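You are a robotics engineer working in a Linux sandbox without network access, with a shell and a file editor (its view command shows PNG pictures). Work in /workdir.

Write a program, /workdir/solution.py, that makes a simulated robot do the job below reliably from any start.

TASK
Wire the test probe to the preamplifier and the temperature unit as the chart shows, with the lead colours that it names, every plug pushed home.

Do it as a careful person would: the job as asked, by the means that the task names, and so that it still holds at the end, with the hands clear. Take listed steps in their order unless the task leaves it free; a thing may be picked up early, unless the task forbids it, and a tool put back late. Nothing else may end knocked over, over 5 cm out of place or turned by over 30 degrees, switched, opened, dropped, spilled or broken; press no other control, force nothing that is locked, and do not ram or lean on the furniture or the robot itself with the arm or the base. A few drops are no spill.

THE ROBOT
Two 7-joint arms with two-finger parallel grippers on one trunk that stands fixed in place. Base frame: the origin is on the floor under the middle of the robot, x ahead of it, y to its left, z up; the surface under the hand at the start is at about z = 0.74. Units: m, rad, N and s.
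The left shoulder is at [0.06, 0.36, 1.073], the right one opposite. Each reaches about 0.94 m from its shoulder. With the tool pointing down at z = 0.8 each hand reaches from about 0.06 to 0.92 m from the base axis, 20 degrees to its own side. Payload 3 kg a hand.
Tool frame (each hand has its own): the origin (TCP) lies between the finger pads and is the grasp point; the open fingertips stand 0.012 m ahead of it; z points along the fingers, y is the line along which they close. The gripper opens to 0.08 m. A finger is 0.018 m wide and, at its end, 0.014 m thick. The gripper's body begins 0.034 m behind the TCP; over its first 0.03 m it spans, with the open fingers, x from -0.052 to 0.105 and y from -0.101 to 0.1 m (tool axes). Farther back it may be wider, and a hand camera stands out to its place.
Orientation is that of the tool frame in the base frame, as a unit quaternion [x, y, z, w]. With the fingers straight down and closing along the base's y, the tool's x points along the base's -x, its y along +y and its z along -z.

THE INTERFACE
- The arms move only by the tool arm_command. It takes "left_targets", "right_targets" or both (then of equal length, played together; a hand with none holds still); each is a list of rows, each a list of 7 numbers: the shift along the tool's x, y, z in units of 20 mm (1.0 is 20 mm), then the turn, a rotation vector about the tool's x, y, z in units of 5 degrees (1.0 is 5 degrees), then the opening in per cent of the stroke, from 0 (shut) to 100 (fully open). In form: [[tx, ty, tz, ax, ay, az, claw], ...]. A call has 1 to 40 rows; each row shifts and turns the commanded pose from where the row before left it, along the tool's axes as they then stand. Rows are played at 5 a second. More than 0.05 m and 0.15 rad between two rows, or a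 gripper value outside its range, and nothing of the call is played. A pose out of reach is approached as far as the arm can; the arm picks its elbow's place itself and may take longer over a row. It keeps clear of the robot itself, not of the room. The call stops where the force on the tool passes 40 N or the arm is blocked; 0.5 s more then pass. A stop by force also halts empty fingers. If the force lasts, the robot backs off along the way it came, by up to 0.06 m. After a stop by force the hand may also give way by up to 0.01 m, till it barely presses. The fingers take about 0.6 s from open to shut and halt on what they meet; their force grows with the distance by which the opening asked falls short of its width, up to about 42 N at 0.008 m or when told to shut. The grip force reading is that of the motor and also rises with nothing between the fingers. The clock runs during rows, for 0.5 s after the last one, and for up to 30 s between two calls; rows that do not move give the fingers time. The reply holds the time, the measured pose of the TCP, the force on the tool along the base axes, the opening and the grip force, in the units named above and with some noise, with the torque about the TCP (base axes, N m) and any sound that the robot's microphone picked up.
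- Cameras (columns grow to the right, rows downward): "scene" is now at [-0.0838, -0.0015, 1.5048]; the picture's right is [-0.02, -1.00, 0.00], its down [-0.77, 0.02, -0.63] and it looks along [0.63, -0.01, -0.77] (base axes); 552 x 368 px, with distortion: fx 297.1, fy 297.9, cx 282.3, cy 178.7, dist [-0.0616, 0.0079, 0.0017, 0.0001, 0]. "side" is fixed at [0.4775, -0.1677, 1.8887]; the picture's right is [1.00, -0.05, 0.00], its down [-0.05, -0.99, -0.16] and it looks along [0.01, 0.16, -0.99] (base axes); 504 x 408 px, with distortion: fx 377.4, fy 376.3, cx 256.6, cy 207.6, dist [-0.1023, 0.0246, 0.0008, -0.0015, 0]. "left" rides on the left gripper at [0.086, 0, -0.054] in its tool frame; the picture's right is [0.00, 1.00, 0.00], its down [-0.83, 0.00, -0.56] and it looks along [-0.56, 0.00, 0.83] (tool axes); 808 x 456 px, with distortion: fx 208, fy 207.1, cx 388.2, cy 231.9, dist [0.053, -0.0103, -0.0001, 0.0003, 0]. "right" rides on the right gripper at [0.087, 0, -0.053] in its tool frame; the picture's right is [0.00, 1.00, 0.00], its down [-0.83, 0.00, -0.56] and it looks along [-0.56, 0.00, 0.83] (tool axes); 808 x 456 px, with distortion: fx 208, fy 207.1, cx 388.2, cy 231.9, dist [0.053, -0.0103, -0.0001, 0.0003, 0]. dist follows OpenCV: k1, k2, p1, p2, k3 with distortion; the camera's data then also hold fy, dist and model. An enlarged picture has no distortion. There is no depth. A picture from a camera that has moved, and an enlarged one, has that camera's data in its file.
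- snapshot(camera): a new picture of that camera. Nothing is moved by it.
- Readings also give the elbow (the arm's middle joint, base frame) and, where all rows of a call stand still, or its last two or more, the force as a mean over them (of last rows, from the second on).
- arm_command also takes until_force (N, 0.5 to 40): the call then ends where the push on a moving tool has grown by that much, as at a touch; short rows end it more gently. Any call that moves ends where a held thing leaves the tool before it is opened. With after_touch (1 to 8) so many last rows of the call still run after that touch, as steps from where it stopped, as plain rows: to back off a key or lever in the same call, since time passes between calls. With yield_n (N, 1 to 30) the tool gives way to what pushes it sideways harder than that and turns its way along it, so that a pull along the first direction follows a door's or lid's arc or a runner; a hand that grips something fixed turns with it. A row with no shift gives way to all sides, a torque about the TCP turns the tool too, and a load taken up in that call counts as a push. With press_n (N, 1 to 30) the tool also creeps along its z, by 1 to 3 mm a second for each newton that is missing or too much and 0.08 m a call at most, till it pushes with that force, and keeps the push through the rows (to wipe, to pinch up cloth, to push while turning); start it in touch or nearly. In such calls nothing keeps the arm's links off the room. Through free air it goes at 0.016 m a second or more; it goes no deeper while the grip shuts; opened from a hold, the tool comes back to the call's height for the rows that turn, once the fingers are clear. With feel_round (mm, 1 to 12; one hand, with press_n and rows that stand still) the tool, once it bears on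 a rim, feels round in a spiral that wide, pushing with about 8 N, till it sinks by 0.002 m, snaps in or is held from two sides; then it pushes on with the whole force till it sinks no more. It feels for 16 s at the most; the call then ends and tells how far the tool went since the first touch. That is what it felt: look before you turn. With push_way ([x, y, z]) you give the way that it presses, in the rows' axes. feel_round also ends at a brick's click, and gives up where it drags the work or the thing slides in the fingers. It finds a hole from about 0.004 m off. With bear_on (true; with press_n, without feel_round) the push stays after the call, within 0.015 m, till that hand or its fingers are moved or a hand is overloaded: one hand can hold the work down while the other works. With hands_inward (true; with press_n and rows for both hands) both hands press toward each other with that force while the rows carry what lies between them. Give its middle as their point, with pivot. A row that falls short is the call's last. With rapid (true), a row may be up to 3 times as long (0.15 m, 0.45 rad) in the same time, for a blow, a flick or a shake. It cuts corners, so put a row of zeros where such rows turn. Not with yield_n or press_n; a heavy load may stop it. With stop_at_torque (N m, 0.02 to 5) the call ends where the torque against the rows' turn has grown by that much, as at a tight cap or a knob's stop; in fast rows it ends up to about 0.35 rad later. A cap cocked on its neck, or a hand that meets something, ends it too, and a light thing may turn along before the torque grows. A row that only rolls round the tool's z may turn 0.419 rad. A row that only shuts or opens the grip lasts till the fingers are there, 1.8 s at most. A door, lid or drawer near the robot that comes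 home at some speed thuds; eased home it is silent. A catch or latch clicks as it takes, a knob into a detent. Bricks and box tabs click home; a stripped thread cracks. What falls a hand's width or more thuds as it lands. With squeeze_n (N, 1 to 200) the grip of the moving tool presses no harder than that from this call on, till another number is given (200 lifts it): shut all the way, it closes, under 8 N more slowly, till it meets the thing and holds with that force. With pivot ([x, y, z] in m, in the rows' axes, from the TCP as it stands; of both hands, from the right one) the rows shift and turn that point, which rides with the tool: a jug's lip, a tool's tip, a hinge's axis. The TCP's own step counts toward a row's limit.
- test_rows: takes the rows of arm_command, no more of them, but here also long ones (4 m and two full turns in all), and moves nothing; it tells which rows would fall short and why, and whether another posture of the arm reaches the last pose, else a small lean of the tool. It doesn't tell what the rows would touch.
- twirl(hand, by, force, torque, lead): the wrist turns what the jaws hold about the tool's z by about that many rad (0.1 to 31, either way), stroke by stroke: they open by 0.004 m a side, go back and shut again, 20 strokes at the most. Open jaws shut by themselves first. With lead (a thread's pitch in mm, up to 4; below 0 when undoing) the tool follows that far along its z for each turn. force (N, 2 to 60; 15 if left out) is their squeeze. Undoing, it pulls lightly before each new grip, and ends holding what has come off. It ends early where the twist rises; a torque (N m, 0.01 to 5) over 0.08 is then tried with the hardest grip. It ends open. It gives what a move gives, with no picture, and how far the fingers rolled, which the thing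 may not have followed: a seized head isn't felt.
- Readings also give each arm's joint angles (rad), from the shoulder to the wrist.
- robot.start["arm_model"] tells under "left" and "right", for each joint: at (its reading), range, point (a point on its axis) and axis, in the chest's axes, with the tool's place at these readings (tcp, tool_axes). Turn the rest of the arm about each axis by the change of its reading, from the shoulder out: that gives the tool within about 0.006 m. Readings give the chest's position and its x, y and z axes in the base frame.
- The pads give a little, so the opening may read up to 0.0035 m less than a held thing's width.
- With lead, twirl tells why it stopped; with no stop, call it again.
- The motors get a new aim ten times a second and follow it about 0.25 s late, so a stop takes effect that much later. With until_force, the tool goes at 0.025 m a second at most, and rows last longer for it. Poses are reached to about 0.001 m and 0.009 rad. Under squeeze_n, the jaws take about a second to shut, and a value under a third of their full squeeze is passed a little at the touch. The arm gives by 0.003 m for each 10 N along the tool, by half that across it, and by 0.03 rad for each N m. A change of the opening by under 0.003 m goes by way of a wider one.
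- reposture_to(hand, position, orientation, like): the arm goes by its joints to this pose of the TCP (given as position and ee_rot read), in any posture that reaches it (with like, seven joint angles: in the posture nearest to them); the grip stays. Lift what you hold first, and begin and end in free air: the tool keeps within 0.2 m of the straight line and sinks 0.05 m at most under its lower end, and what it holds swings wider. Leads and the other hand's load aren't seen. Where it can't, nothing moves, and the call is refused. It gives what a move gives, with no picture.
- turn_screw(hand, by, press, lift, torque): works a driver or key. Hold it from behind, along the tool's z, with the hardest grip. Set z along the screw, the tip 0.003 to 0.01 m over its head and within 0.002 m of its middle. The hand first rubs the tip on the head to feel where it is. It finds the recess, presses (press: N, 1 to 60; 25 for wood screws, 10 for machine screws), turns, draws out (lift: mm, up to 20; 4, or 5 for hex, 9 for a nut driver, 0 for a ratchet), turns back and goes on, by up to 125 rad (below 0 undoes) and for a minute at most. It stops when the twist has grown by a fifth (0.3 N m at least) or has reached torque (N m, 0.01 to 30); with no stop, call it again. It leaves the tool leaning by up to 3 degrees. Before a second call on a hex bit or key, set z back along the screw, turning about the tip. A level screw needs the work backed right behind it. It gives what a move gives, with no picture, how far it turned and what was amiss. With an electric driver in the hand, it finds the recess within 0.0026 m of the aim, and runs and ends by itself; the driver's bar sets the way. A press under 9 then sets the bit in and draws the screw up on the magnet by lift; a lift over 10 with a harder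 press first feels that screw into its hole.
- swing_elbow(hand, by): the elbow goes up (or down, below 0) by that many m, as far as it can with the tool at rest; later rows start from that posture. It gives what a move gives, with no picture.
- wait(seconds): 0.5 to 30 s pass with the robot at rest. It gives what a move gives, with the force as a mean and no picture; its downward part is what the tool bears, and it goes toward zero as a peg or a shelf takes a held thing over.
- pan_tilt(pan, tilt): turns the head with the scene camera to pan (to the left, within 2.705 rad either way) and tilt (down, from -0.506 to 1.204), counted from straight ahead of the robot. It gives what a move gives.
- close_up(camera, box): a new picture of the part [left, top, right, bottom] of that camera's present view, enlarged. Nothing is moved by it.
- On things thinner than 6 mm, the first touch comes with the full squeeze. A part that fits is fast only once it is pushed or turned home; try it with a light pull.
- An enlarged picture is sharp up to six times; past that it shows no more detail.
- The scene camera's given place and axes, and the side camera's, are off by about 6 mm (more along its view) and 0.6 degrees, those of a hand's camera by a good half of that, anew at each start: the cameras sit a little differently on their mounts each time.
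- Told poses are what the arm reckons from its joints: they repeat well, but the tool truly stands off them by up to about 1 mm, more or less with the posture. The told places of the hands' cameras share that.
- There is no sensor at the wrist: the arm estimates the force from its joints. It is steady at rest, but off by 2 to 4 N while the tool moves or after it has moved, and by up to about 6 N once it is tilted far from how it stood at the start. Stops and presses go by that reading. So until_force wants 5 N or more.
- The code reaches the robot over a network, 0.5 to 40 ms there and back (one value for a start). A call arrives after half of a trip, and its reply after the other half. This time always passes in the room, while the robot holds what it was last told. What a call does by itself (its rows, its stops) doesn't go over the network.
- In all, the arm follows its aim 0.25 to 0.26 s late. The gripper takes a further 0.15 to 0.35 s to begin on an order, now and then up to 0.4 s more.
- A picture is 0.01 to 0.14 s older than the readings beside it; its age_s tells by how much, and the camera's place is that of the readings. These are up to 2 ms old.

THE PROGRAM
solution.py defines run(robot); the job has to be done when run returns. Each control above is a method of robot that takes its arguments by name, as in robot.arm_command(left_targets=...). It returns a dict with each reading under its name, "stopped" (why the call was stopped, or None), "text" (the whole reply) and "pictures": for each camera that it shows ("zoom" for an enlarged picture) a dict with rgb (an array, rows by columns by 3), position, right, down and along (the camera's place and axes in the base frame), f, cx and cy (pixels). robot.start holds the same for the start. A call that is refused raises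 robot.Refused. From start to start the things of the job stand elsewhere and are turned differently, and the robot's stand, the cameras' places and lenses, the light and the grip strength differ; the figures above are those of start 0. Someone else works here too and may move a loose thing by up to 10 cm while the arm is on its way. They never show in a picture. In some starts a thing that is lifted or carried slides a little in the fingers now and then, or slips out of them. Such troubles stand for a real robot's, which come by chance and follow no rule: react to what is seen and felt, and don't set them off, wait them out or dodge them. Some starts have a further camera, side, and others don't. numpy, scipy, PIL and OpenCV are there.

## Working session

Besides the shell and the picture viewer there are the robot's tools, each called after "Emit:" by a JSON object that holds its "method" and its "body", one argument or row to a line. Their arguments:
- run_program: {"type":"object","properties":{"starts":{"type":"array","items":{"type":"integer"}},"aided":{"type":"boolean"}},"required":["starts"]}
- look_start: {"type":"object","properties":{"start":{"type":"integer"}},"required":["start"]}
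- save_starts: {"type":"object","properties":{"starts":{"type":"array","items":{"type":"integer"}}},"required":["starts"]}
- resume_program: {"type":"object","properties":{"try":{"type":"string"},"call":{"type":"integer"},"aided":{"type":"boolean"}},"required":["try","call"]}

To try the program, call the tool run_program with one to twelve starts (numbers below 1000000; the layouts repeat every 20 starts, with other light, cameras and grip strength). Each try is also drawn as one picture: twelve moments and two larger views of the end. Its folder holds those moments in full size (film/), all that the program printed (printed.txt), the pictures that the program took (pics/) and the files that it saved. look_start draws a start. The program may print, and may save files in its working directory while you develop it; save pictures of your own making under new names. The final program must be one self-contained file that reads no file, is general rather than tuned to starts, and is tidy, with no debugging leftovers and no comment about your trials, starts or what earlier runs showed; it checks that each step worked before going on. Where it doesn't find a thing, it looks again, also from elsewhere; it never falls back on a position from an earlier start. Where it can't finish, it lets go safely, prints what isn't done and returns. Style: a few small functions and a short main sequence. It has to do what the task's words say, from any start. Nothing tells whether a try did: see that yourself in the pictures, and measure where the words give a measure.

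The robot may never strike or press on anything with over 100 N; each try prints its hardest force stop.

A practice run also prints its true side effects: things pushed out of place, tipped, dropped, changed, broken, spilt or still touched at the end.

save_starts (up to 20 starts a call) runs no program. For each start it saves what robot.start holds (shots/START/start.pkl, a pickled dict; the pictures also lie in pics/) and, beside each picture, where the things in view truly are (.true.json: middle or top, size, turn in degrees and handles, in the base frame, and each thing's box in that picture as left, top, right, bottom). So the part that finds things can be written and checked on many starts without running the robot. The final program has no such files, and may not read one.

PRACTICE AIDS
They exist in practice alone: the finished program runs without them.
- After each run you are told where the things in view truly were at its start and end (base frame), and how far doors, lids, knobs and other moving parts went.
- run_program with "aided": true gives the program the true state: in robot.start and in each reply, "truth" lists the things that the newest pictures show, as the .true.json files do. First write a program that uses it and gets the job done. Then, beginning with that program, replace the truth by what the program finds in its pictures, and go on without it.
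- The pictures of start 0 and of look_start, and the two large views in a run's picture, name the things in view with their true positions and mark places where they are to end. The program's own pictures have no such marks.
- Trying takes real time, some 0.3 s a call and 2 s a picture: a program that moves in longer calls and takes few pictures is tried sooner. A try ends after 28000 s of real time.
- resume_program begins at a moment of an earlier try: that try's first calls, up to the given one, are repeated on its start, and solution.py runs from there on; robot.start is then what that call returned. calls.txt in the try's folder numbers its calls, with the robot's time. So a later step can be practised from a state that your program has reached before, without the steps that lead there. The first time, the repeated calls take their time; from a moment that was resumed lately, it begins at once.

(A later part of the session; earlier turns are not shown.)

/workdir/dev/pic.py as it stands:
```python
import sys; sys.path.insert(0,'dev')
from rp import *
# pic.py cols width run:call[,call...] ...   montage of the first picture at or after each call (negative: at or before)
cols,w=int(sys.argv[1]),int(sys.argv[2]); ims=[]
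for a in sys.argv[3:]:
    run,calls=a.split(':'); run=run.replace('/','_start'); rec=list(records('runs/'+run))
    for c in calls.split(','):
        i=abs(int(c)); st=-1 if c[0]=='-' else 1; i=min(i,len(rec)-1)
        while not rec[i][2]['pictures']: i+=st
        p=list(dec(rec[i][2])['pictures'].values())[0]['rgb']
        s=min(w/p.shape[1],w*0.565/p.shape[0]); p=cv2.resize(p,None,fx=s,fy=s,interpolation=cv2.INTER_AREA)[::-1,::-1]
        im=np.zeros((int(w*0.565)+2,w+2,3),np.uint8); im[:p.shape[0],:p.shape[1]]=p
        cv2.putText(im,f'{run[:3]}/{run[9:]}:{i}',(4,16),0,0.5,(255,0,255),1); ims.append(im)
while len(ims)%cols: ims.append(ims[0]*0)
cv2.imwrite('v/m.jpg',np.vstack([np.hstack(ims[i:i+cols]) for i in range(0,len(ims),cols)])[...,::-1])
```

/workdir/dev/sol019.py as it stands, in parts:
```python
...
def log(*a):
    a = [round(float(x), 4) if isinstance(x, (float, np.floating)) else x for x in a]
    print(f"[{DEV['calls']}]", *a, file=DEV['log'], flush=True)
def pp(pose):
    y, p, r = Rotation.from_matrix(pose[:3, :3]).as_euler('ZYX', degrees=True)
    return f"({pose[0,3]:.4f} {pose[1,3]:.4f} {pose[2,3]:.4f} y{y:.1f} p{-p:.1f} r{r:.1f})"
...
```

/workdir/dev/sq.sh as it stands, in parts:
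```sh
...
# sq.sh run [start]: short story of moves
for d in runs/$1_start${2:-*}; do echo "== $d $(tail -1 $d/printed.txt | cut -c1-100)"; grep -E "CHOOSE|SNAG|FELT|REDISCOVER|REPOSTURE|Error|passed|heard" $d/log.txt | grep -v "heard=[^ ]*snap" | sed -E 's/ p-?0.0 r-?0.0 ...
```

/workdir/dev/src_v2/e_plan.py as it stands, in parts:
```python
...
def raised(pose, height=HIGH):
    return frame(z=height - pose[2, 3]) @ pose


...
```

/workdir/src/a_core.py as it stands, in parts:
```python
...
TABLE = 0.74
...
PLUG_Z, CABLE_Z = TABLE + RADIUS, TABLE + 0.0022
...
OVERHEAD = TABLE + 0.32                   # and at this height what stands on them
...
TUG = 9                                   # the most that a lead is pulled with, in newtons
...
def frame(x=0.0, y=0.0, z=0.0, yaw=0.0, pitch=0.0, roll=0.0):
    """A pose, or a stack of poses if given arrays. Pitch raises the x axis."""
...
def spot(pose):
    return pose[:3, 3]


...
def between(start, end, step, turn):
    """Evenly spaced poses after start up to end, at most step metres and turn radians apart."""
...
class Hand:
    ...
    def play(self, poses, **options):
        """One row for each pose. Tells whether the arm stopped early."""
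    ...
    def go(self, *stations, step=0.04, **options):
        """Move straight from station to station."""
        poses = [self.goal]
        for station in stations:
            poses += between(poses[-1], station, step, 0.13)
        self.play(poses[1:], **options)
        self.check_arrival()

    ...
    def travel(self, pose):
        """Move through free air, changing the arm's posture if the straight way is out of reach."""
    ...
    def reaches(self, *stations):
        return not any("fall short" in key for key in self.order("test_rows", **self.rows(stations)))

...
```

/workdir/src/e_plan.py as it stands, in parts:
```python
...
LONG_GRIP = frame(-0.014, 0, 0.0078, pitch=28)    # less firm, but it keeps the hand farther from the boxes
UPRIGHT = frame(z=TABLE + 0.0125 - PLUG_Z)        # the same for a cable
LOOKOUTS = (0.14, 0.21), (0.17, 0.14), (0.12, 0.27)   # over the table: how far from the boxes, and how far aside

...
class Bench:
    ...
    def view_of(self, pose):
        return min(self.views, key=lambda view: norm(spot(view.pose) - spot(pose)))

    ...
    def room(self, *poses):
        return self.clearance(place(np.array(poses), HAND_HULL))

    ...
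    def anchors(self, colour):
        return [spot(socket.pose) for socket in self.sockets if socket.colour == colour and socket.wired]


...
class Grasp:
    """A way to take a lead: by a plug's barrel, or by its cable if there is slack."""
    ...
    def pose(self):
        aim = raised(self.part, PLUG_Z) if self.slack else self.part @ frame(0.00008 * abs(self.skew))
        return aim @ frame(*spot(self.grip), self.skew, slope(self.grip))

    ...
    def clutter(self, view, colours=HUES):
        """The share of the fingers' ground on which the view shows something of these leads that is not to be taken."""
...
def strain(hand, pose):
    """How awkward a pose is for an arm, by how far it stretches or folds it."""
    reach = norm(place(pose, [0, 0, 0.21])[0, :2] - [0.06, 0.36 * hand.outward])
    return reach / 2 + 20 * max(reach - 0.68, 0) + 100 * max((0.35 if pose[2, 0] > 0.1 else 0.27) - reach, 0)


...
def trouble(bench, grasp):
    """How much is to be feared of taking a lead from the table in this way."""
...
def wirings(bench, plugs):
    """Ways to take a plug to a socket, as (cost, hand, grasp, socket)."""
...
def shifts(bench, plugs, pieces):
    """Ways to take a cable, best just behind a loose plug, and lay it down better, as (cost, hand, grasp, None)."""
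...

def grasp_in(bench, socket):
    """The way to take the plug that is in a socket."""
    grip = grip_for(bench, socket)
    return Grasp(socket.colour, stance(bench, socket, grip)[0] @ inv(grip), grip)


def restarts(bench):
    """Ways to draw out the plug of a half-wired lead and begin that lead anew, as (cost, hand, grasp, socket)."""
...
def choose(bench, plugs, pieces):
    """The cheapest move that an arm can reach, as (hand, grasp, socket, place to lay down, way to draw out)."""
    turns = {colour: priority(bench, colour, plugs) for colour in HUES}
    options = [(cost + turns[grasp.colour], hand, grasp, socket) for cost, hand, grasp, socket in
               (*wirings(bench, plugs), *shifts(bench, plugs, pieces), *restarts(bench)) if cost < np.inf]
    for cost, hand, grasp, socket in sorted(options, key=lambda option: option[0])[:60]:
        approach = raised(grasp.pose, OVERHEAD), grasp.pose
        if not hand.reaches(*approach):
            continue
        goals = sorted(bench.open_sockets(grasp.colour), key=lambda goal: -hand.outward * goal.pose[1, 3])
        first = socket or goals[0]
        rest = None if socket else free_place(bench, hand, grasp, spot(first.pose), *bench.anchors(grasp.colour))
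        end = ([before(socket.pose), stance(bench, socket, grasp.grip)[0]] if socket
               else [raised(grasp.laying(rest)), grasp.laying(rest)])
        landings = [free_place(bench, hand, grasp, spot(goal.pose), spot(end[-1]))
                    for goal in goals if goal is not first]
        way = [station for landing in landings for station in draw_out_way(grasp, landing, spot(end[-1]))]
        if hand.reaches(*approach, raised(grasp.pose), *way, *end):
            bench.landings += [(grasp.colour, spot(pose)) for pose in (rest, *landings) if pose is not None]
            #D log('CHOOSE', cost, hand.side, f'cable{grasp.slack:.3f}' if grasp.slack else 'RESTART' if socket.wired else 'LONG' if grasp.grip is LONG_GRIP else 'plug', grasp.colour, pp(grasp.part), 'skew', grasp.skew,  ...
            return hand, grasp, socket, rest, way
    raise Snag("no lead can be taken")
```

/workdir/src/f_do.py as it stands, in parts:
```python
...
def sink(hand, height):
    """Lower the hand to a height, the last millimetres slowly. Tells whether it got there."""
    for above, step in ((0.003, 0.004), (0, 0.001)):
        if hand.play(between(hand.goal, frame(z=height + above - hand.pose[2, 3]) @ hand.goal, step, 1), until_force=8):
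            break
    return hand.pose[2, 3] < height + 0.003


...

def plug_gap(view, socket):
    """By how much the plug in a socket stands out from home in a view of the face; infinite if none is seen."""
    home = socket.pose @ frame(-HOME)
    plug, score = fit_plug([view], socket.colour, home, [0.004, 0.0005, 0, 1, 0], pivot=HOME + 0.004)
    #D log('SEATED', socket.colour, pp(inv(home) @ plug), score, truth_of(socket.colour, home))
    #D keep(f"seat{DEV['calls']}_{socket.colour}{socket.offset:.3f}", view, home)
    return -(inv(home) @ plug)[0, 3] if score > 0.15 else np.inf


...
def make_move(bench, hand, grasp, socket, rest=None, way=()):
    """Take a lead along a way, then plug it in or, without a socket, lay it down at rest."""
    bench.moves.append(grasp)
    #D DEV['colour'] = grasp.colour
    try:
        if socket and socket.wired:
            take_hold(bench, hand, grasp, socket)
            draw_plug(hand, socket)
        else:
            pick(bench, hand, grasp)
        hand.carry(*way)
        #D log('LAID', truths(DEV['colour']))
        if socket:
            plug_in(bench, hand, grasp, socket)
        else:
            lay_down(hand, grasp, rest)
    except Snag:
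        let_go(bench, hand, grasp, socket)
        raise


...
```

View /workdir/v/m.jpg

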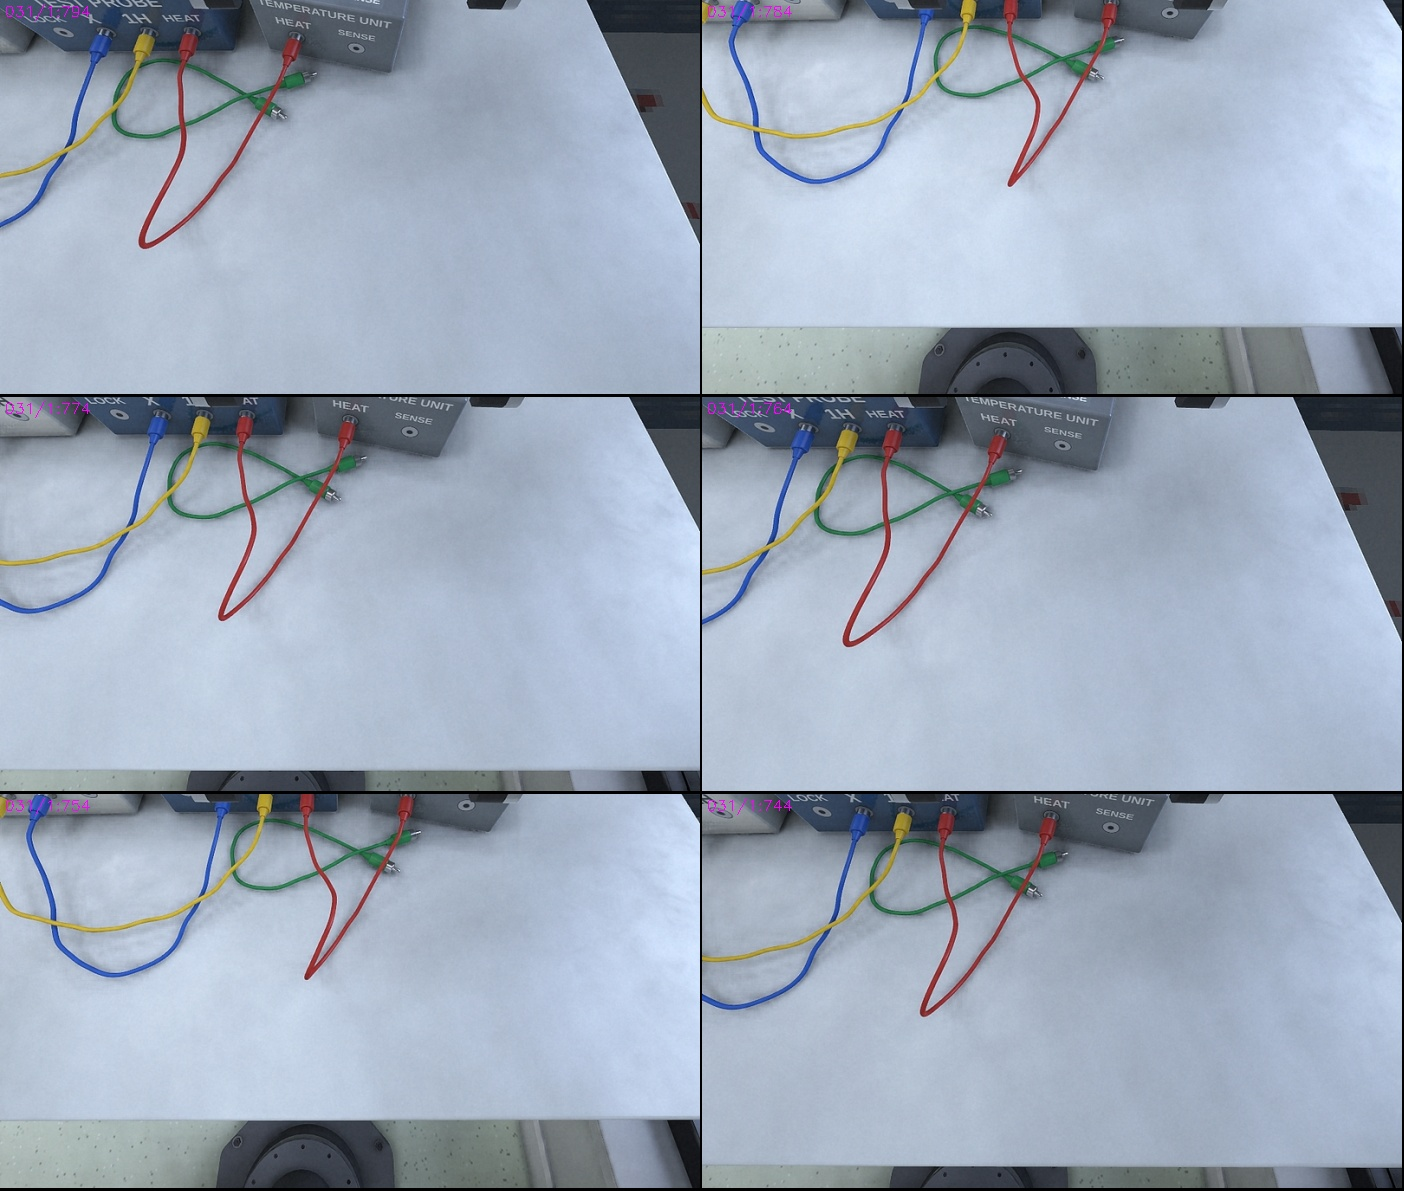

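```bash
cd /workdir && grep -E "SURVEY|CHOOSE|LAID" runs/031_start1/log.txt | head -28 | sed -E 's/0\.7480 //g; s/ p-?0.0 r-?0.0//g' | cut -c1-260; python3 dev/pic.py 2 700 031_start1:-56,-88,-201,-259,-317,-368
```

```text
[56] SURVEY g(0.5348 -0.1857 y2.3 ) y(0.5520 -0.1390 y36.1 ) y(0.4745 -0.0314 y36.8 ) b(0.4518 0.2784 y2.1 ) r(0.4990 0.1829 y-0.4 ) b(0.4569 0.1476 y1.1 ) g(0.5387 -0.3178 y0.7 ) r(0.4991 0.0472 y0.7 ) 111
[58] CHOOSE -0.8631 right LONG red (0.4991 0.0472 y0.7) skew 0 clutter 0.0 (0.6271 -0.1839 0.7843 y-13.5)
[88] SURVEY y(0.5503 -0.1391 y35.9 ) g(0.5327 -0.1860 y2.4 ) r(0.4684 0.0184 y98.1 ) b(0.4383 0.0162 y-43.2 ) r(0.4144 0.0607 y65.1 ) b(0.4519 0.2785 y6.0 ) y(0.4741 -0.0318 y36.7 ) g(0.5363 -0.3177 y1.1 ) 139
[90] CHOOSE 0.1708 left plug blue (0.4383 0.0162 y-43.2) skew 0 clutter 0.0 (0.6317 0.2612 0.7838 y1.7)
[107] LAID (0.524 0.081 0.748 y-29 t90) (0.480 0.168 0.963 y0 t94)
[147] SURVEY r(0.4141 0.0593 y66.0 ) y(0.5508 -0.1391 y35.8 ) g(0.5336 -0.1859 y2.3 ) r(0.4683 0.0177 y98.5 ) b(0.5279 0.0854 y-52.2 ) y(0.4742 -0.0322 y36.4 ) g(0.5377 -0.3181 y1.1 ) 129
[149] CHOOSE -8.8397 left plug blue (0.5279 0.0854 y-52.2) skew 15 clutter 0.0 (0.6338 0.0410 0.7853 y0.5)
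[161] LAID (0.532 0.085 0.864 y143 t90) (0.617 0.259 0.784 y2 t93)
[201] SURVEY r(0.4146 0.0596 y66.2 ) y(0.5514 -0.1388 y36.4 ) g(0.5344 -0.1858 y2.1 ) r(0.4689 0.0182 y98.3 ) y(0.4747 -0.0318 y36.8 ) g(0.5384 -0.3180 y0.8 ) 99
[203] CHOOSE 0.2488 right plug yellow (0.5514 -0.1388 y36.4) skew -15 clutter 0.0 (0.6340 -0.0090 0.7850 y0.5)
[220] LAID (0.572 0.027 0.764 y-180 t15) (0.480 0.066 0.962 y0 t92)
[257] SURVEY g(0.5868 -0.1841 y-69.7 ) r(0.4311 0.0491 y150.9 ) y(0.5907 0.0314 y54.9 ) g(0.5623 -0.1399 y123.6 ) r(0.4895 0.0374 y85.1 ) 130
[261] CHOOSE -4.4017 left RESTART yellow (0.6191 -0.0124 0.7840 y0.2) skew 0.0 clutter 0.2377 (0.6341 -0.0123 0.7840 y0.2)
[281] LAID (0.467 0.240 0.748 y39 t90) (0.422 0.115 0.959 y-1 t95)
[317] SURVEY g(0.5884 -0.1847 y-66.3 ) y(0.4615 0.2430 y78.3 ) r(0.4317 0.0475 y148.5 ) r(0.4893 0.0407 y83.5 ) g(0.5551 -0.1487 y-124.0 ) 136
[319] CHOOSE -8.1667 left plug yellow (0.4615 0.2430 y78.3) skew -30 clutter 0.0 (0.6296 0.3103 0.7852 y1.8)
[331] LAID (0.469 0.243 0.866 y45 t95) (0.620 -0.010 0.785 y0 t91)
[368] SURVEY g(0.5886 -0.1836 y-66.2 ) r(0.4353 0.0552 y142.8 ) r(0.4897 0.0432 y83.9 ) g(0.5549 -0.1482 y-125.0 ) 84
[370] CHOOSE 1.9627 right plug red (0.4353 0.0552 y142.8) skew -30 clutter 0.0031 (0.6346 -0.0592 0.7852 y0.5)
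[387] LAID (0.455 -0.148 0.963 y-180 t92) (0.515 -0.232 0.748 y-8 t90)
[425] SURVEY g(0.5887 -0.1818 y-69.7 ) g(0.5522 -0.1514 y-119.7 ) r(0.5148 -0.2294 y-15.3 ) 69
[427] CHOOSE -8.565 right LONG red (0.5148 -0.2294 y-15.3) skew 0 clutter 0.0 (0.6271 -0.1839 0.7843 y-13.5)
[439] LAID (0.620 -0.060 0.785 y-180 t89) (0.517 -0.227 0.864 y-16 t89)
[476] SURVEY g(0.5573 -0.1445 y-129.0 ) 38
[486] SURVEY g(0.5884 -0.1820 y-68.2 ) g(0.5625 -0.1373 y130.0 ) 18
[498] SURVEY g(0.5587 -0.1399 y-117.2 ) 27
[508] SURVEY g(0.5571 -0.1442 y-128.6 ) 36
[518] SURVEY g(0.5893 -0.1819 y-67.9 ) g(0.5634 -0.1375 y130.1 ) 18
```

View /workdir/v/m.jpg

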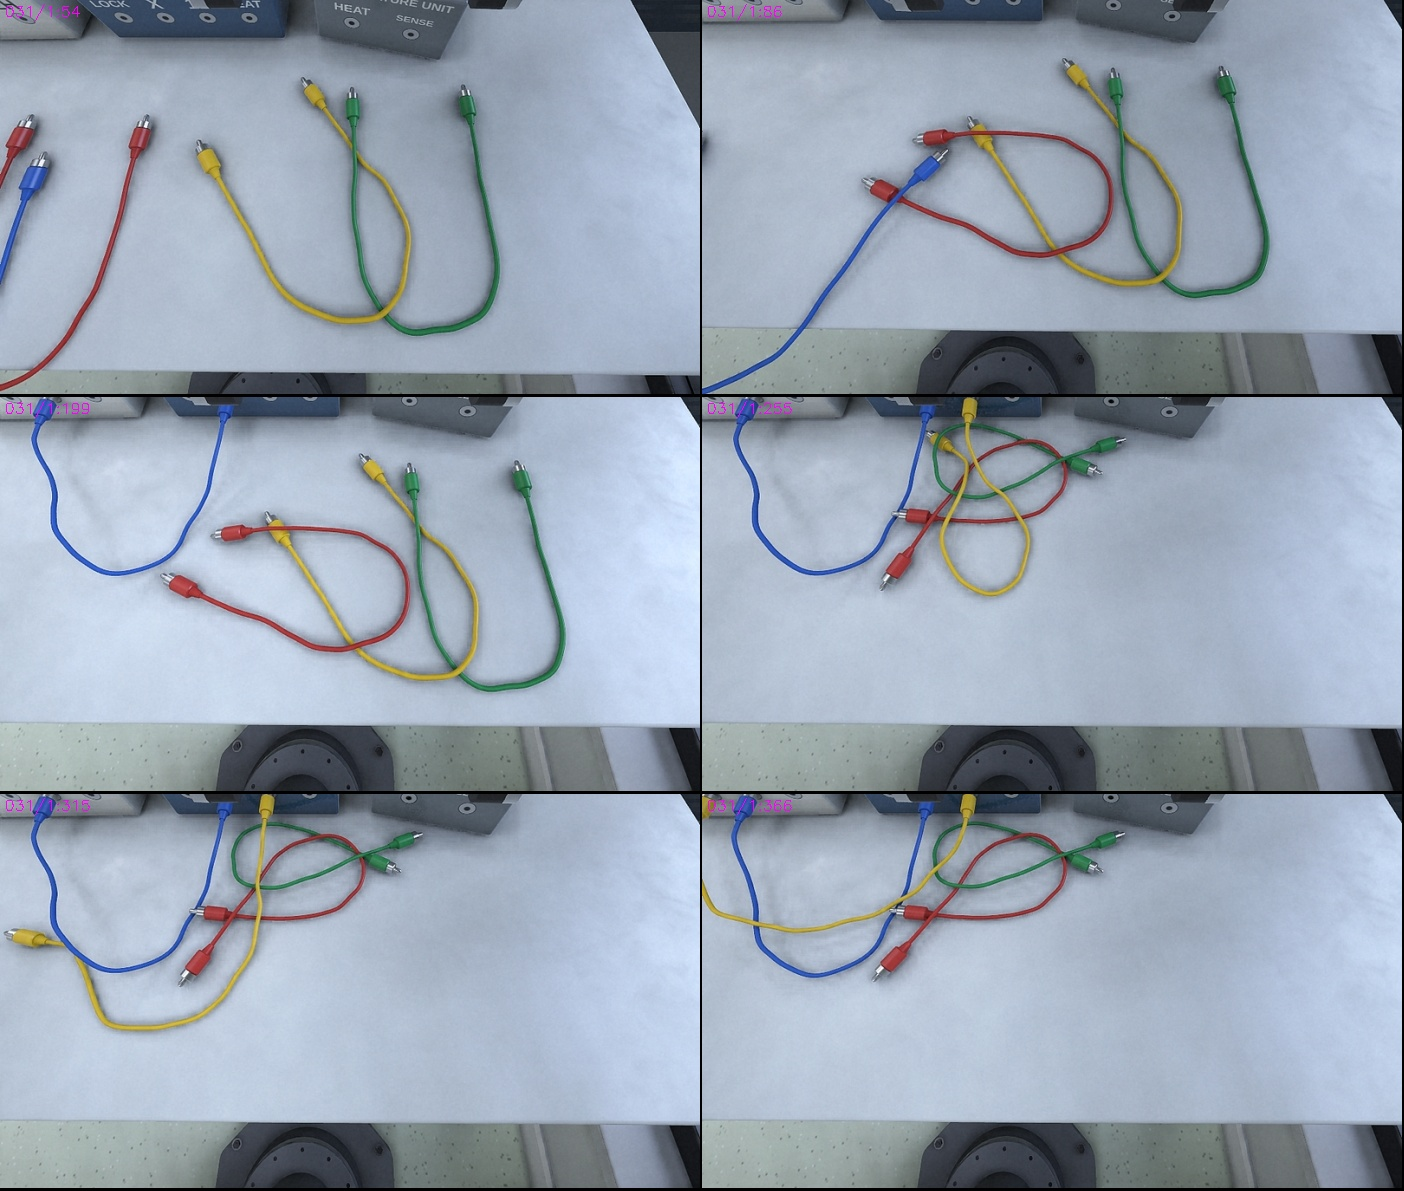

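```bash
cd /workdir && source dev/sh.fn; sh 031_start7 611 624; sh 031_start7 300 316; grep -h -B3 "w=0.00[23]" runs/03[01]_start*/log.txt | grep -E " p-?0\.[0-9] r" | grep -E " 0\.75[0-9]+ y" | sed -E 's/ q=.*//' | head -40
```

```text
[611] CHOOSE -4.2318 left cable0.115 yellow (0.3367 0.1175 0.7422 y45.9 p-0.0 r0.0) skew 0.0 clutter 0.0031 None
[613] t=1106.6 l (0.3360 0.1175 1.0607 y45.9 p-0.0 r-0.1) F=[-1.1 1.7 0.1] w=0.0497 q=[-0.0, -0.7, 0.7, 2.6, 0.5, 1.2, 1.1] 
[614] t=1108.2 l (0.3358 0.1170 0.8729 y45.8 p-0.2 r-0.1) F=[0.7 2. 1.5] w=0.0497 q=[-0.3, -0.2, 1.1, 2.8, 0.4, 0.5, 1.2] 
[615] CLUTTER 0.0
[615] CABLE (0.3337 0.1145 0.7422 y55.0 p-0.0 r0.0)
[616] t=1112.9 l (0.3332 0.1136 0.7738 y55.0 p-0.1 r0.1) F=[-1.5 1.4 1.9] w=0.0186 q=[0.4, 0.3, 0.2, 2.8, -0.5, 0.1, 2.1] 
[617] t=1113.6 l (0.3343 0.1150 0.7725 y55.0 p-0.2 r0.1) F=[-1.3 -0.5 0.5] w=0.0186 q=[0.4, 0.3, 0.2, 2.8, -0.5, 0.1, 2.0] 
[618] t=1115.1 l (0.3341 0.1143 0.7559 y55.0 p-0.2 r-0.0) F=[-0.3 0.1 1.2] w=0.0186 q=[0.6, 0.3, 0.1, 2.8, -0.4, 0.0, 2.0] 
[619] t=1116.4 l (0.3339 0.1142 0.7526 y54.9 p-0.1 r-0.1) F=[-2.3 -2. 3.9] w=0.0186 q=[0.6, 0.4, 0.0, 2.8, -0.3, 0.0, 1.9] 
[620] t=1117.3 l (0.3339 0.1144 0.7526 y54.9 p-0.1 r-0.1) F=[-1.6 -0.1 1. ] w=0.003 q=[0.6, 0.4, 0.0, 2.8, -0.3, 0.0, 1.9] stopped in row 1 (left hand): the force on the tool passed its limit at 40 N 
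[621] t=1122.6 l (0.3341 0.1146 0.8725 y54.9 p-0.2 r-0.0) F=[-0.4 1. -1.2] w=0.003 q=[0.6, -0.1, 0.2, 2.8, 0.1, 0.4, 1.6] 
[621] LAID (0.373 0.168 0.777 y18 t14) (0.581 -0.014 0.785 y3 t91)
[622] t=1129.3 l (0.4824 0.1448 0.9105 y-0.1 p0.1 r-0.2) F=[-2.1 0.4 1.4] w=0.003 q=[0.4, 0.0, 0.0, 2.5, 0.0, 0.6, 0.5] 
[623] t=1136.3 l (0.4022 0.1438 0.7666 y0.0 p0.1 r-0.2) F=[0. 0.5 1.5] w=0.003 q=[0.5, 0.3, 0.0, 2.7, -0.1, 0.1, 0.6] 
[624] t=1137.5 l (0.4023 0.1436 0.7570 y0.0 p0.1 r-0.2) F=[-0.9 0.3 0. ] w=0.003 q=[0.5, 0.4, 0.0, 2.7, -0.1, 0.1, 0.6] 

[300] t=526.1 l (0.5574 0.2453 0.7933 y-2.8 p19.2 r0.1) F=[-11.2 0.6 2.4] w=0.0149 q=[-2.7, -0.5, 2.9, 2.5, -0.5, -0.1, 0.6] 
[301] t=527.2 l (0.5575 0.2451 0.7933 y-2.9 p19.3 r0.4) F=[-10.7 2.7 3.7] w=0.0149 q=[-2.7, -0.5, 2.9, 2.5, -0.5, -0.1, 0.7] 
[302] t=528.3 l (0.5591 0.2451 0.7935 y-3.0 p19.3 r0.3) F=[-10.6 0.6 0.9] w=0.0149 q=[-2.7, -0.5, 2.9, 2.5, -0.5, -0.1, 0.7] 
[303] t=529.5 l (0.5599 0.2450 0.7933 y-3.0 p19.4 r0.3) F=[-9.5 1.8 -0.1] w=0.0149 q=[-2.7, -0.5, 2.8, 2.5, -0.7, -0.1, 0.8] 
[304] t=530.6 l (0.5609 0.2449 0.7932 y-2.9 p19.5 r0.2) F=[-9.3 1.5 3.1] w=0.0149 q=[-2.7, -0.5, 2.8, 2.5, -0.7, -0.1, 0.8] heard=snap
[305] t=531.7 l (0.5616 0.2449 0.7933 y-2.9 p19.5 r0.2) F=[-9.1 1.6 2.3] w=0.0149 q=[-2.7, -0.5, 2.9, 2.4, -0.7, -0.1, 0.8] 
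[306] t=532.8 l (0.5617 0.2450 0.7934 y-3.0 p19.5 r0.3) F=[-13. 0.9 4.4] w=0.0149 q=[-2.7, -0.5, 2.9, 2.4, -0.7, -0.1, 0.8] 
[307] t=533.5 l (0.5617 0.2449 0.7933 y-2.9 p19.5 r0.2) F=[-4.6 1.6 1.8] w=0.0149 q=[-2.7, -0.5, 2.8, 2.4, -0.7, -0.1, 0.8] 
[308] t=534.8 l (0.5627 0.2450 0.7932 y-2.9 p19.5 r0.2) F=[-2.1 1.3 2.5] w=0.0259 q=[-2.7, -0.5, 2.9, 2.4, -0.7, -0.1, 0.8] 
[309] t=535.9 l (0.5527 0.2472 0.8168 y-2.9 p19.5 r0.2) F=[-1.1 -2.7 2.2] w=0.0259 q=[-2.7, -0.4, 2.9, 2.5, -0.4, -0.1, 0.5] left hand out of reach, approached as far as the arm can=row 3 (row 3: join
[310] t=537.4 l (0.5527 0.2472 0.8168 y-2.9 p19.5 r0.2) F=[-0.4 -0.9 1.7] w=0.0359 q=[-2.7, -0.4, 2.9, 2.5, -0.4, -0.1, 0.5] 
[311] t=538.7 l (0.5441 0.2475 0.8718 y-2.9 p19.5 r0.2) F=[-1. 0.1 1.2] w=0.0359 q=[-2.7, -0.2, 2.9, 2.6, -0.3, 0.0, 0.5] 
[311] SNAG the left arm did not arrive (out of reach)
[313] t=542.1 l (0.4192 0.4285 1.0998 y0.1 p0.1 r0.3) F=[-0.4 0.3 1.5] w=0.0799 q=[-2.4, 0.9, 2.4, 2.5, -0.6, 1.3, 0.3] 
[314] REPOSTURE (0.4207 0.4301 1.1007 y0.1 p-0.2 r-0.1) [-0.2, -0.6, 0.0, 2.6, 0.0, 1.2, -0.2]
[315] t=547.7 l (0.4197 0.4301 1.0994 y0.1 p0.2 r-0.1) F=[-1.8 -0.6 1.2] w=0.0799 q=[-0.2, -0.6, 0.0, 2.6, 0.0, 1.2, -0.2] 

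[279]    t=454.8 r (0.4585 -0.2161 0.7551 y0.2 p0.0 r0.1) err=[ 0.3  0.5 -0.4] F=[-0.1 -0.7 -1.1] w=0.0178
[280]    t=455.9 r (0.4583 -0.2158 0.7526 y0.2 p0.0 r0.1) err=[ 0.1  0.8 -0.3] F=[ 0.  -0.4 -0.6] w=0.0178
[281]    t=457.2 r (0.4583 -0.2159 0.7526 y0.2 p0.0 r0.1) err=[ 0.1  0.7 -0.3] F=[ 0.1 -0.2 -0.6] w=0.0029
[290]    t=527.9 r (0.4157 0.0305 0.7572 y0.2 p-0.0 r-0.2) err=[ 0.5 -1.3  1.1] F=[ 0.1 -0.7 -1.6] w=0.0029
[291]    t=529.2 r (0.4161 0.0301 0.7527 y0.2 p-0.0 r-0.2) err=[ 0.9 -1.7  0.3] F=[ 0.1 -0.4 -0.8] w=0.0029
[372]    t=675.8 l (0.4148 0.0874 0.7556 y-25.0 p-0.0 r0.1) err=[ 1.  -0.5  1.4] F=[0.2 0.8 1. ] w=0.0179
[373]    t=677.2 l (0.4147 0.0875 0.7526 y-25.0 p-0.0 r0.1) err=[ 0.9 -0.4  1.5] F=[ 0.9  0.9 -0.1] w=0.0179
[374]    t=678.7 l (0.4148 0.0879 0.7526 y-25.0 p0.0 r-0.2) err=[ 1.  -0.   1.5] F=[0.  1.3 0.1] w=0.003
[378]    t=693.4 l (0.3569 0.0764 0.7558 y-0.2 p0.0 r-0.2) err=[ 1.7 -0.4  0.7] F=[-1.3  0.2  3.9] w=0.0029
[379]    t=694.5 l (0.3570 0.0762 0.7540 y-0.2 p0.0 r-0.2) err=[ 1.8 -0.6  1.2] F=[-1.1  0.   3.8] w=0.0029
[452]    t=793.5 r (0.3905 -0.4167 0.7564 y-15.3 p0.2 r0.0) err=[-0.8 -0.   1.4] F=[-0.4 -0.4 -0.4] w=0.0179
[453]    t=794.8 r (0.3901 -0.4162 0.7522 y-15.3 p0.2 r0.0) err=[-1.2  0.5  1.1] F=[-0.5 -1.   1.1] w=0.0179
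[454]    t=796.2 r (0.3901 -0.4162 0.7522 y-15.3 p0.2 r0.0) err=[-1.2  0.5  1.1] F=[-0.3 -1.1 -0.3] w=0.0029
[464]    t=875.9 r (0.4169 0.0317 0.7569 y-0.1 p0.3 r0.2) err=[ 1.7 -0.1  0.2] F=[-0.1 -0.7 -0.4] w=0.0029
[465]    t=877.6 r (0.4171 0.0316 0.7565 y-0.1 p0.3 r0.2) err=[0. 0. 0.] F=[-0.8 -0.8  1.7] w=0.0029
[358]    t=625.5 l (0.4079 0.0063 0.7543 y-64.6 p-0.1 r0.4) err=[ 0.2  0.7 -0.3] F=[-2.1 -0.6 -1.1] w=0.018
[359]    t=626.5 l (0.4080 0.0061 0.7530 y-64.6 p-0.1 r0.4) err=[0.3 0.5 0.2] F=[-2.2  0.4 -0.7] w=0.018
[360]    t=628.0 l (0.4080 0.0061 0.7530 y-64.6 p-0.1 r0.4) err=[0.3 0.5 0.2] F=[-2.3  0.3 -0.9] w=0.0036
[364]    t=653.9 l (0.5013 0.3023 0.7560 y0.2 p-0.2 r-0.1) err=[-0.5  1.  -0.4] F=[ 0.5 -0.5 -2.6] w=0.0036
[365]    t=655.0 l (0.5015 0.3027 0.7540 y0.3 p-0.1 r-0.1) err=[-0.3  1.4  0.1] F=[ 0.3  0.7 -0.5] w=0.0036
[439]    t=764.2 l (0.5713 0.0072 0.7559 y-14.9 p0.1 r0.0) err=[ 0.1 -0.7  0.2] F=[-1.1  0.6 -0.5] w=0.018
[440]    t=765.5 l (0.5708 0.0079 0.7520 y-14.9 p0.1 r0.0) err=[-0.4 -0.  -0.3] F=[-1.3 -0.7  1.4] w=0.018
[441]    t=767.0 l (0.5708 0.0079 0.7520 y-15.4 p0.1 r0.0) err=[-0.4 -0.  -0.3] F=[-1.4  0.2 -0.3] w=0.0036
[450]    t=827.1 l (0.5429 0.3465 0.7567 y-0.1 p-0.1 r-0.0) err=[1.1 0.2 0.3] F=[-2.9  0.2 -0.6] w=0.0036
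[451]    t=828.5 l (0.5433 0.3466 0.7532 y-0.1 p-0.1 r-0.0) err=[1.5 0.3 0. ] F=[ 0.5 -0.3  0.9] w=0.0036
[448]    t=778.2 l (0.5705 0.1732 0.7553 y-90.2 p-0.2 r0.2) err=[-1.3  0.5 -1.3] F=[-2.6  0.  -1. ] w=0.0189
[449]    t=779.4 l (0.5717 0.1736 0.7530 y-90.2 p-0.2 r0.2) err=[-0.1  0.9 -0.8] F=[-0.7 -0.4 -0.9] w=0.0189
[450]    t=780.7 l (0.5717 0.1736 0.7530 y-90.2 p-0.2 r0.2) err=[-0.1  0.9 -0.8] F=[-0.5 -0.6 -1.2] w=0.003
[454]    t=799.9 l (0.5091 0.0105 0.7566 y-0.1 p0.1 r0.3) err=[-0.8  0.9 -1.3] F=[-1.7 -0.4 -2.2] w=0.003
[455]    t=801.2 l (0.5087 0.0102 0.7534 y-0.1 p0.1 r0.3) err=[-1.2  0.6 -1.4] F=[-1.7 -0.8 -0.6] w=0.003
[418]    t=701.1 r (0.4686 -0.1143 0.7562 y-4.9 p0.2 r-0.3) err=[0.3 0.8 0.1] F=[ 0.1 -0.2  0.2] w=0.0178
[419]    t=702.4 r (0.4688 -0.1141 0.7530 y-4.9 p0.2 r-0.3) err=[0.5 1.  0.6] F=[0.1 0.5 0.1] w=0.0178
[420]    t=704.0 r (0.4687 -0.1140 0.7525 y-4.9 p0.2 r-0.3) err=[0.4 1.1 0.1] F=[-0.2  0.6  0.2] w=0.0035
[429]    t=762.7 r (0.4329 -0.3833 0.7566 y0.0 p-0.2 r0.0) err=[ 0.5 -0.1  0.5] F=[-0.5 -0.8  1.9] w=0.0035
[430]    t=764.0 r (0.4327 -0.3832 0.7537 y0.0 p-0.2 r0.0) err=[ 0.3 -0.   0.7] F=[ 0.3 -0.8  0.9] w=0.0035
[460]    t=719.7 r (0.3303 -0.0490 0.7552 y50.4 p0.2 r-0.4) err=[-0.1  0.2  0.5] F=[-1.6 -0.1  0.2] w=0.0179
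[461]    t=720.8 r (0.3300 -0.0489 0.7529 y50.4 p0.2 r-0.4) err=[-0.4  0.3  0.9] F=[-0.8  1.4 -0.8] w=0.0179
[462]    t=722.3 r (0.3300 -0.0489 0.7529 y50.4 p0.2 r-0.4) err=[-0.4  0.3  0.9] F=[-0.6  0.9  0.4] w=0.0032
[466]    t=741.4 r (0.3500 -0.0331 0.7567 y0.3 p0.1 r-0.1) err=[0.1 0.5 1. ] F=[-0.7  1.9  0.1] w=0.0032
[467]    t=742.7 r (0.3500 -0.0330 0.7534 y0.3 p0.1 r-0.1) err=[0.1 0.6 0.9] F=[-0.6  0.4  0.4] w=0.0032
```

```bash
cd /workdir && python3 - <<'EOF'
from dev.sub import sub
sub('src/e_plan.py', [
("UPRIGHT = frame(z=TABLE + 0.0125 - PLUG_Z)        # the same for a cable\n",
 "UPRIGHT = frame(z=TABLE + 0.0128 - PLUG_Z)        # the same for a cable\n"
 "RAKE = frame(0.014, 0, 0.0078, pitch=28)          # shut fingers set down beyond a cable, to drag it\n"),
("def grasp_in(bench, socket):\n", '''def rakes(bench, pieces, takeable):
    """Ways to drag a lead away from the boxes, urgent if it cannot be taken there, as (cost, hand, grasp, None)."""
    for colour, piece in pieces:
        grasp, back = Grasp(colour, frame(*spot(piece)), RAKE, slack=0.12), bench.front - piece[0, 3]
        if back < 0.15 and not bench.anchors(colour):
            risk = (9 if colour in takeable else -14) + trouble(bench, grasp) + 3 * abs(piece[0, 0]) + 10 * back
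            for hand in bench.hands:
                yield risk + 2 * strain(hand, grasp.pose), hand, grasp, None


def grasp_in(bench, socket):
'''),
(("    options = [(cost + turns[grasp.colour]", "        goals = sorted("), '''    options = [option for option in (*wirings(bench, plugs), *shifts(bench, plugs, pieces), *restarts(bench))
               if option[0] < np.inf]
    options += rakes(bench, pieces, {grasp.colour for _, _, grasp, _ in options})
    for cost, hand, grasp, socket in sorted(options, key=lambda option: option[0] + turns[option[2].colour])[:60]:
        approach = raised(grasp.pose, OVERHEAD), grasp.pose
        if cost == np.inf or not hand.reaches(*approach):
            continue
        if grasp.grip is RAKE:
            #D log('CHOOSE', cost, hand.side, 'RAKE', grasp.colour, pp(grasp.part), 'room', bench.room(grasp.pose), 'clutter', grasp.clutter(bench.view_of(grasp.part)))
            return hand, grasp, None
'''),
("#D log('CHOOSE', cost, hand.side, f'cable", "#D log('CHOOSE', cost + turns[grasp.colour], hand.side, f'cable"),
])
sub('src/f_do.py', [
("def plug_gap(view, socket):\n", '''def rake(bench, hand, grasp):
    """Set the shut fingers down beyond a cable and drag it toward the robot."""
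    bench.setbacks.append(spot(grasp.part))
    hand.opening = 0
    hand.travel(raised(grasp.pose, OVERHEAD))
    hand.go(raised(grasp.pose))
    hand.go(frame(z=0.02) @ grasp.pose, step=0.01, until_force=15)
    sink(hand, grasp.pose[2, 3])
    hand.play(between(hand.goal, frame(-0.1) @ hand.goal, 0.02, 1), until_force=TUG)
    hand.go(raised(hand.goal))


def plug_gap(view, socket):
'''),
('''    try:
        if socket and socket.wired:
''', '''    try:
        if grasp.grip is RAKE:
            return rake(bench, hand, grasp)
        if socket and socket.wired:
'''),
])
EOF
python3 dev/build.py src/*.py dev/x_drop.py && sed -n '/^def choose/,$p' src/e_plan.py | grep -v "#D"
```

```text
1404 lines
def choose(bench, plugs, pieces):
    """The cheapest move that an arm can reach, as (hand, grasp, socket, place to lay down, way to draw out)."""
    turns = {colour: priority(bench, colour, plugs) for colour in HUES}
    options = [option for option in (*wirings(bench, plugs), *shifts(bench, plugs, pieces), *restarts(bench))
               if option[0] < np.inf]
    options += rakes(bench, pieces, {grasp.colour for _, _, grasp, _ in options})
    for cost, hand, grasp, socket in sorted(options, key=lambda option: option[0] + turns[option[2].colour])[:60]:
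        approach = raised(grasp.pose, OVERHEAD), grasp.pose
        if cost == np.inf or not hand.reaches(*approach):
            continue
        if grasp.grip is RAKE:
            return hand, grasp, None
        goals = sorted(bench.open_sockets(grasp.colour), key=lambda goal: -hand.outward * goal.pose[1, 3])
        first = socket or goals[0]
        rest = None if socket else free_place(bench, hand, grasp, spot(first.pose), *bench.anchors(grasp.colour))
        end = ([before(socket.pose), stance(bench, socket, grasp.grip)[0]] if socket
               else [raised(grasp.laying(rest)), grasp.laying(rest)])
        landings = [free_place(bench, hand, grasp, spot(goal.pose), spot(end[-1]))
                    for goal in goals if goal is not first]
        way = [station for landing in landings for station in draw_out_way(grasp, landing, spot(end[-1]))]
        if hand.reaches(*approach, raised(grasp.pose), *way, *end):
            bench.landings += [(grasp.colour, spot(pose)) for pose in (rest, *landings) if pose is not None]
            return hand, grasp, socket, rest, way
    raise Snag("no lead can be taken")
```

Emit:
{"method": "run_program", "body": {
  "starts": [1],
  "aided": true
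}}

```text
start 1: the program ran to its end; ended at 1276 s after 897 calls; force stops 0; side effects: coax green a on the floor; coax green b on the floor; picture: runs/032_start1/film.png
truly, at the start (base frame, m): blue lead middle [0.326, 0.208, 0.744]; blue plug middle [0.454, 0.278, 0.748], turned -88.0 degrees; blue plug middle [0.458, 0.148, 0.748], turned -88.0 degrees; red lead middle [0.371, 0.117, 0.743]; red plug middle [0.501, 0.183, 0.748], turned -90.0 degrees; red plug middle [0.501, 0.05, 0.748], turned -90.0 degrees; yellow lead middle [0.412, -0.161, 0.744]; yellow plug middle [0.476, -0.029, 0.748], turned -54.0 degrees; yellow plug middle [0.554, -0.136, 0.748], turned -54.0 degrees; green lead middle [0.409, -0.252, 0.743]; green plug middle [0.537, -0.183, 0.748], turned -88.0 degrees; green plug middle [0.54, -0.315, 0.748], turned -89.0 degrees; temperature unit middle [0.692, -0.233, 0.793], turned -104.0 degrees; test probe middle [0.705, 0.015, 0.88], turned -90.0 degrees; preamplifier middle [0.707, 0.286, 0.793], turned -89.0 degrees; wiring chart middle [0.896, 0.305, 0.903], turned -90.0 degrees
truly, at the end (base frame, m): blue lead middle [0.5, 0.137, 0.767]; blue plug middle [0.619, 0.04, 0.784], turned 92.0 degrees; blue plug middle [0.617, 0.259, 0.784], turned -88.0 degrees; red lead middle [0.493, -0.103, 0.777]; red plug middle [0.613, -0.178, 0.785], turned -104.0 degrees; red plug middle [0.62, -0.06, 0.784], turned 89.0 degrees; yellow lead middle [0.519, 0.142, 0.762]; yellow plug middle [0.62, -0.01, 0.785], turned 90.0 degrees; yellow plug middle [0.616, 0.309, 0.785], turned -88.0 degrees; green lead middle [0.338, -0.374, 0.003]; green plug middle [0.24, -0.481, 0.008], turned 120.0 degrees; green plug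 middle [0.193, -0.365, 0.008], turned 109.0 degrees; preamplifier middle [0.707, 0.286, 0.793], turned -89.0 degrees
Not done: these leads are not wired: green
```

```bash
cd /workdir && grep -E "SURVEY|CHOOSE|LAID|DROP|SNAG|heard=thud|PLACE" runs/032_start1/log.txt | head -60 | sed -E 's/0\.7480 //g; s/ p-?0.0 r-?0.0//g; s/ err=.*heard/ heard/' | cut -c1-230
```

```text
[56] SURVEY g(0.5331 -0.1850 y2.5 ) y(0.5503 -0.1381 y36.1 ) y(0.4725 -0.0309 y37.0 ) b(0.4507 0.2793 y2.3 ) r(0.4979 0.1840 y0.1 ) b(0.4557 0.1488 y2.0 ) r(0.4967 0.0478 y0.8 ) g(0.5375 -0.3166 y0.9 ) 107
[57] PLACE red (0.5484 -0.0580 y0.0) 0.7823
[58] CHOOSE -0.8638 right LONG red (0.4967 0.0478 y0.8) skew 0 clutter 0.0 (0.6267 -0.1839 0.7852 y-13.7)
[72]    t=108.4 r (0.4818 0.0496 1.1895 y0.0 p28.2 r0.0) heard=thud
[74] DROP (0.4818 0.0496 1.1895 y0.0 p28.2 r0.0) 0.0
[76] SNAG dropped
[88] SURVEY y(0.5514 -0.1384 y36.1 ) y(0.4748 -0.0313 y38.6 ) g(0.5344 -0.1854 y2.2 ) r(0.4778 0.0343 y71.6 ) r(0.4200 0.0754 y53.5 ) b(0.4522 0.2792 y4.6 ) b(0.4289 0.0379 y-33.4 ) g(0.5382 -0.3176 y0.9 ) 134
[89] PLACE red (0.5484 -0.0580 y0.0) 0.7856
[90] CHOOSE -0.0702 right LONG red (0.4778 0.0343 y71.6) skew -30 clutter 0.0 (0.6267 -0.1839 0.7852 y-13.7)
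[103]    t=166.9 r (0.4741 0.0233 1.1526 y12.1 p25.6 r-2.7) heard=thud
[105] SNAG the right arm did not arrive (stopped in row 8 (right hand): the held thing left the tool; the commanded pose is now the measured one)
[117] SURVEY g(0.5337 -0.1843 y2.3 ) y(0.5509 -0.1375 y36.4 ) b(0.4531 0.2773 y4.8 ) g(0.5376 -0.3163 y1.5 ) b(0.4270 0.0427 y-32.3 ) y(0.4726 -0.0335 y39.3 ) r(0.4914 0.0373 y66.4 ) r(0.4184 0.0770 y55.4 ) 94
[118] PLACE yellow (0.5084 0.1970 y0.0) 0.8762
[120] PLACE yellow (0.5284 0.1370 y0.0) 0.831
[121] CHOOSE 0.2996 left plug yellow (0.5509 -0.1375 y36.4) skew -15 clutter 0.0 (0.6303 0.3104 0.7842 y1.6)
[138] LAID (0.522 0.143 0.748 y-26 t90) (0.480 0.223 0.963 y0 t91)
[175] SURVEY g(0.5772 -0.2097 y7.1 ) g(0.5151 -0.3076 y-81.5 ) b(0.4277 0.0399 y-32.8 ) r(0.4962 0.0429 y87.4 ) y(0.5235 0.1498 y-27.3 ) r(0.4112 0.0709 y-108.1 ) 94
[177] CHOOSE -8.992 left plug yellow (0.5235 0.1498 y-27.3) skew 0 clutter 0.0 (0.6352 -0.0096 0.7848 y0.6)
[189] LAID (0.526 0.149 0.864 y155 t90) (0.616 0.309 0.785 y2 t91)
[227] SURVEY g(0.5774 -0.2098 y7.2 ) g(0.5153 -0.3079 y-81.5 ) b(0.4535 0.2779 y5.0 ) b(0.4280 0.0401 y-32.2 ) r(0.4114 0.0713 y-107.2 ) r(0.4966 0.0433 y87.9 ) 65
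[228] PLACE blue (0.5484 0.1520 y0.0) 0.8062
[229] CHOOSE 0.5191 left plug blue (0.4280 0.0401 y-32.2) skew 0 clutter 0.0 (0.6318 0.2615 0.7851 y1.8)
[246] LAID (0.489 0.153 0.754 y151 t60) (0.500 0.207 0.961 y1 t95)
[282] SURVEY g(0.5775 -0.2099 y7.0 ) g(0.5150 -0.3076 y-82.1 ) r(0.4146 0.0764 y70.5 ) b(0.4909 0.1512 y28.6 ) r(0.4971 0.0435 y87.8 ) 84
[283] PLACE blue (0.5484 0.0920 y0.0) 1.0342
[284] CHOOSE -7.0706 left cable0.065 blue (0.4292 0.1407 0.7429 y-10.4) skew 0.0 clutter 0.0 None
[290] SNAG another lead is in the way of the fingers
[302] SURVEY g(0.5768 -0.2099 y6.7 ) r(0.4140 0.0758 y69.0 ) g(0.5147 -0.3080 y-81.8 ) b(0.4909 0.1521 y22.1 ) r(0.4961 0.0430 y87.9 ) 94
[303] PLACE blue (0.5284 0.1370 y0.0) 1.744
[304] CHOOSE -5.2949 left cable0.085 blue (0.4097 0.1555 0.7422 y-25.9) skew 0.0 clutter 0.0 None
[315] SNAG the fingers did not close on the one thing
[327] SURVEY r(0.4158 0.0772 y69.1 ) g(0.5780 -0.2096 y7.0 ) b(0.4913 0.1525 y15.9 ) g(0.5154 -0.3074 y-81.6 ) r(0.4981 0.0442 y88.3 ) 104
[329] CHOOSE -4.4008 left plug blue (0.4913 0.1525 y15.9) skew 30 clutter 0.0741 (0.6344 0.0409 0.7847 y0.2)
[335] SNAG another lead is in the way of the fingers
[347] SURVEY g(0.5773 -0.2098 y7.1 ) g(0.5150 -0.3077 y-82.1 ) r(0.4145 0.0757 y70.2 ) b(0.4903 0.1517 y29.3 ) r(0.4968 0.0429 y87.5 ) 80
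[348] PLACE blue (0.4484 0.0320 y0.0) 1.4822
[349] CHOOSE -3.0233 left RESTART blue (0.6165 0.2599 0.7848 y1.7) skew 0.0 clutter 0.0 (0.6315 0.2604 0.7848 y1.7)
[363] LAID (0.445 0.036 0.749 y14 t83) (0.411 0.147 0.961 y0 t97)
[403] SURVEY g(0.5785 -0.2088 y7.2 ) g(0.5161 -0.3070 y-81.7 ) b(0.4260 0.0214 y-62.2 ) r(0.4974 0.0446 y87.8 ) r(0.4131 0.0730 y-108.0 ) 80
[405] CHOOSE -6.7717 left plug blue (0.4260 0.0214 y-62.2) skew 15 clutter 0.0 (0.6344 0.0409 0.7847 y0.2)
[417] LAID (0.429 0.022 0.863 y130 t84) (0.617 0.259 0.784 y2 t93)
[455] SURVEY g(0.5771 -0.2102 y6.9 ) g(0.5148 -0.3081 y-81.6 ) r(0.4143 0.0756 y70.5 ) r(0.4967 0.0426 y87.3 ) 50
[456] PLACE green (0.5484 0.1670 y0.0) 1.1896
[458] PLACE green (0.5484 0.1670 y0.0) 1.1896
[460] PLACE green (0.5484 0.1670 y0.0) 1.1896
[462] PLACE green (0.5484 0.1670 y0.0) 1.1896
[464] PLACE green (0.5284 0.1220 y0.0) 1.0513
[466] PLACE green (0.5084 0.3920 y0.0) 0.8358
[468] PLACE red (0.4884 -0.0580 y0.0) 0.7896
[469] CHOOSE 1.2094 right LONG red (0.4143 0.0756 y70.5) skew -30 clutter 0.0 (0.6267 -0.1839 0.7852 y-13.7)
[486] LAID (0.444 -0.118 0.963 y0 t91) (0.566 0.009 0.748 y-140 t90)
[522] SURVEY g(0.5773 -0.2095 y6.9 ) g(0.5152 -0.3076 y-82.0 ) r(0.5647 0.0015 y40.0 ) 58
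[523] PLACE red (0.4879 -0.0721 y0.0) 1.8302
[524] CHOOSE -5.8027 right cable0.075 red (0.5001 -0.0346 0.7422 y22.0) skew 0.0 clutter 0.0 None
[534] LAID (0.613 -0.178 0.785 y-14 t91) (0.545 -0.005 0.813 y-121 t35)
[554] SURVEY g(0.5784 -0.2101 y6.8 ) g(0.5157 -0.3082 y-82.1 ) r(0.4970 -0.0529 y13.7 ) 59
[556] CHOOSE -7.4964 right plug red (0.4970 -0.0529 y13.7) skew 0 clutter 0.0 (0.6353 -0.0593 0.7847 y0.6)
[568] LAID (0.613 -0.178 0.785 y-14 t91) (0.498 -0.051 0.862 y-166 t90)
[603] SURVEY g(0.5771 -0.2092 y7.0 ) g(0.5148 -0.3073 y-81.7 ) 31
[604] PLACE green (0.5479 0.1679 y0.0) 1.1506
```

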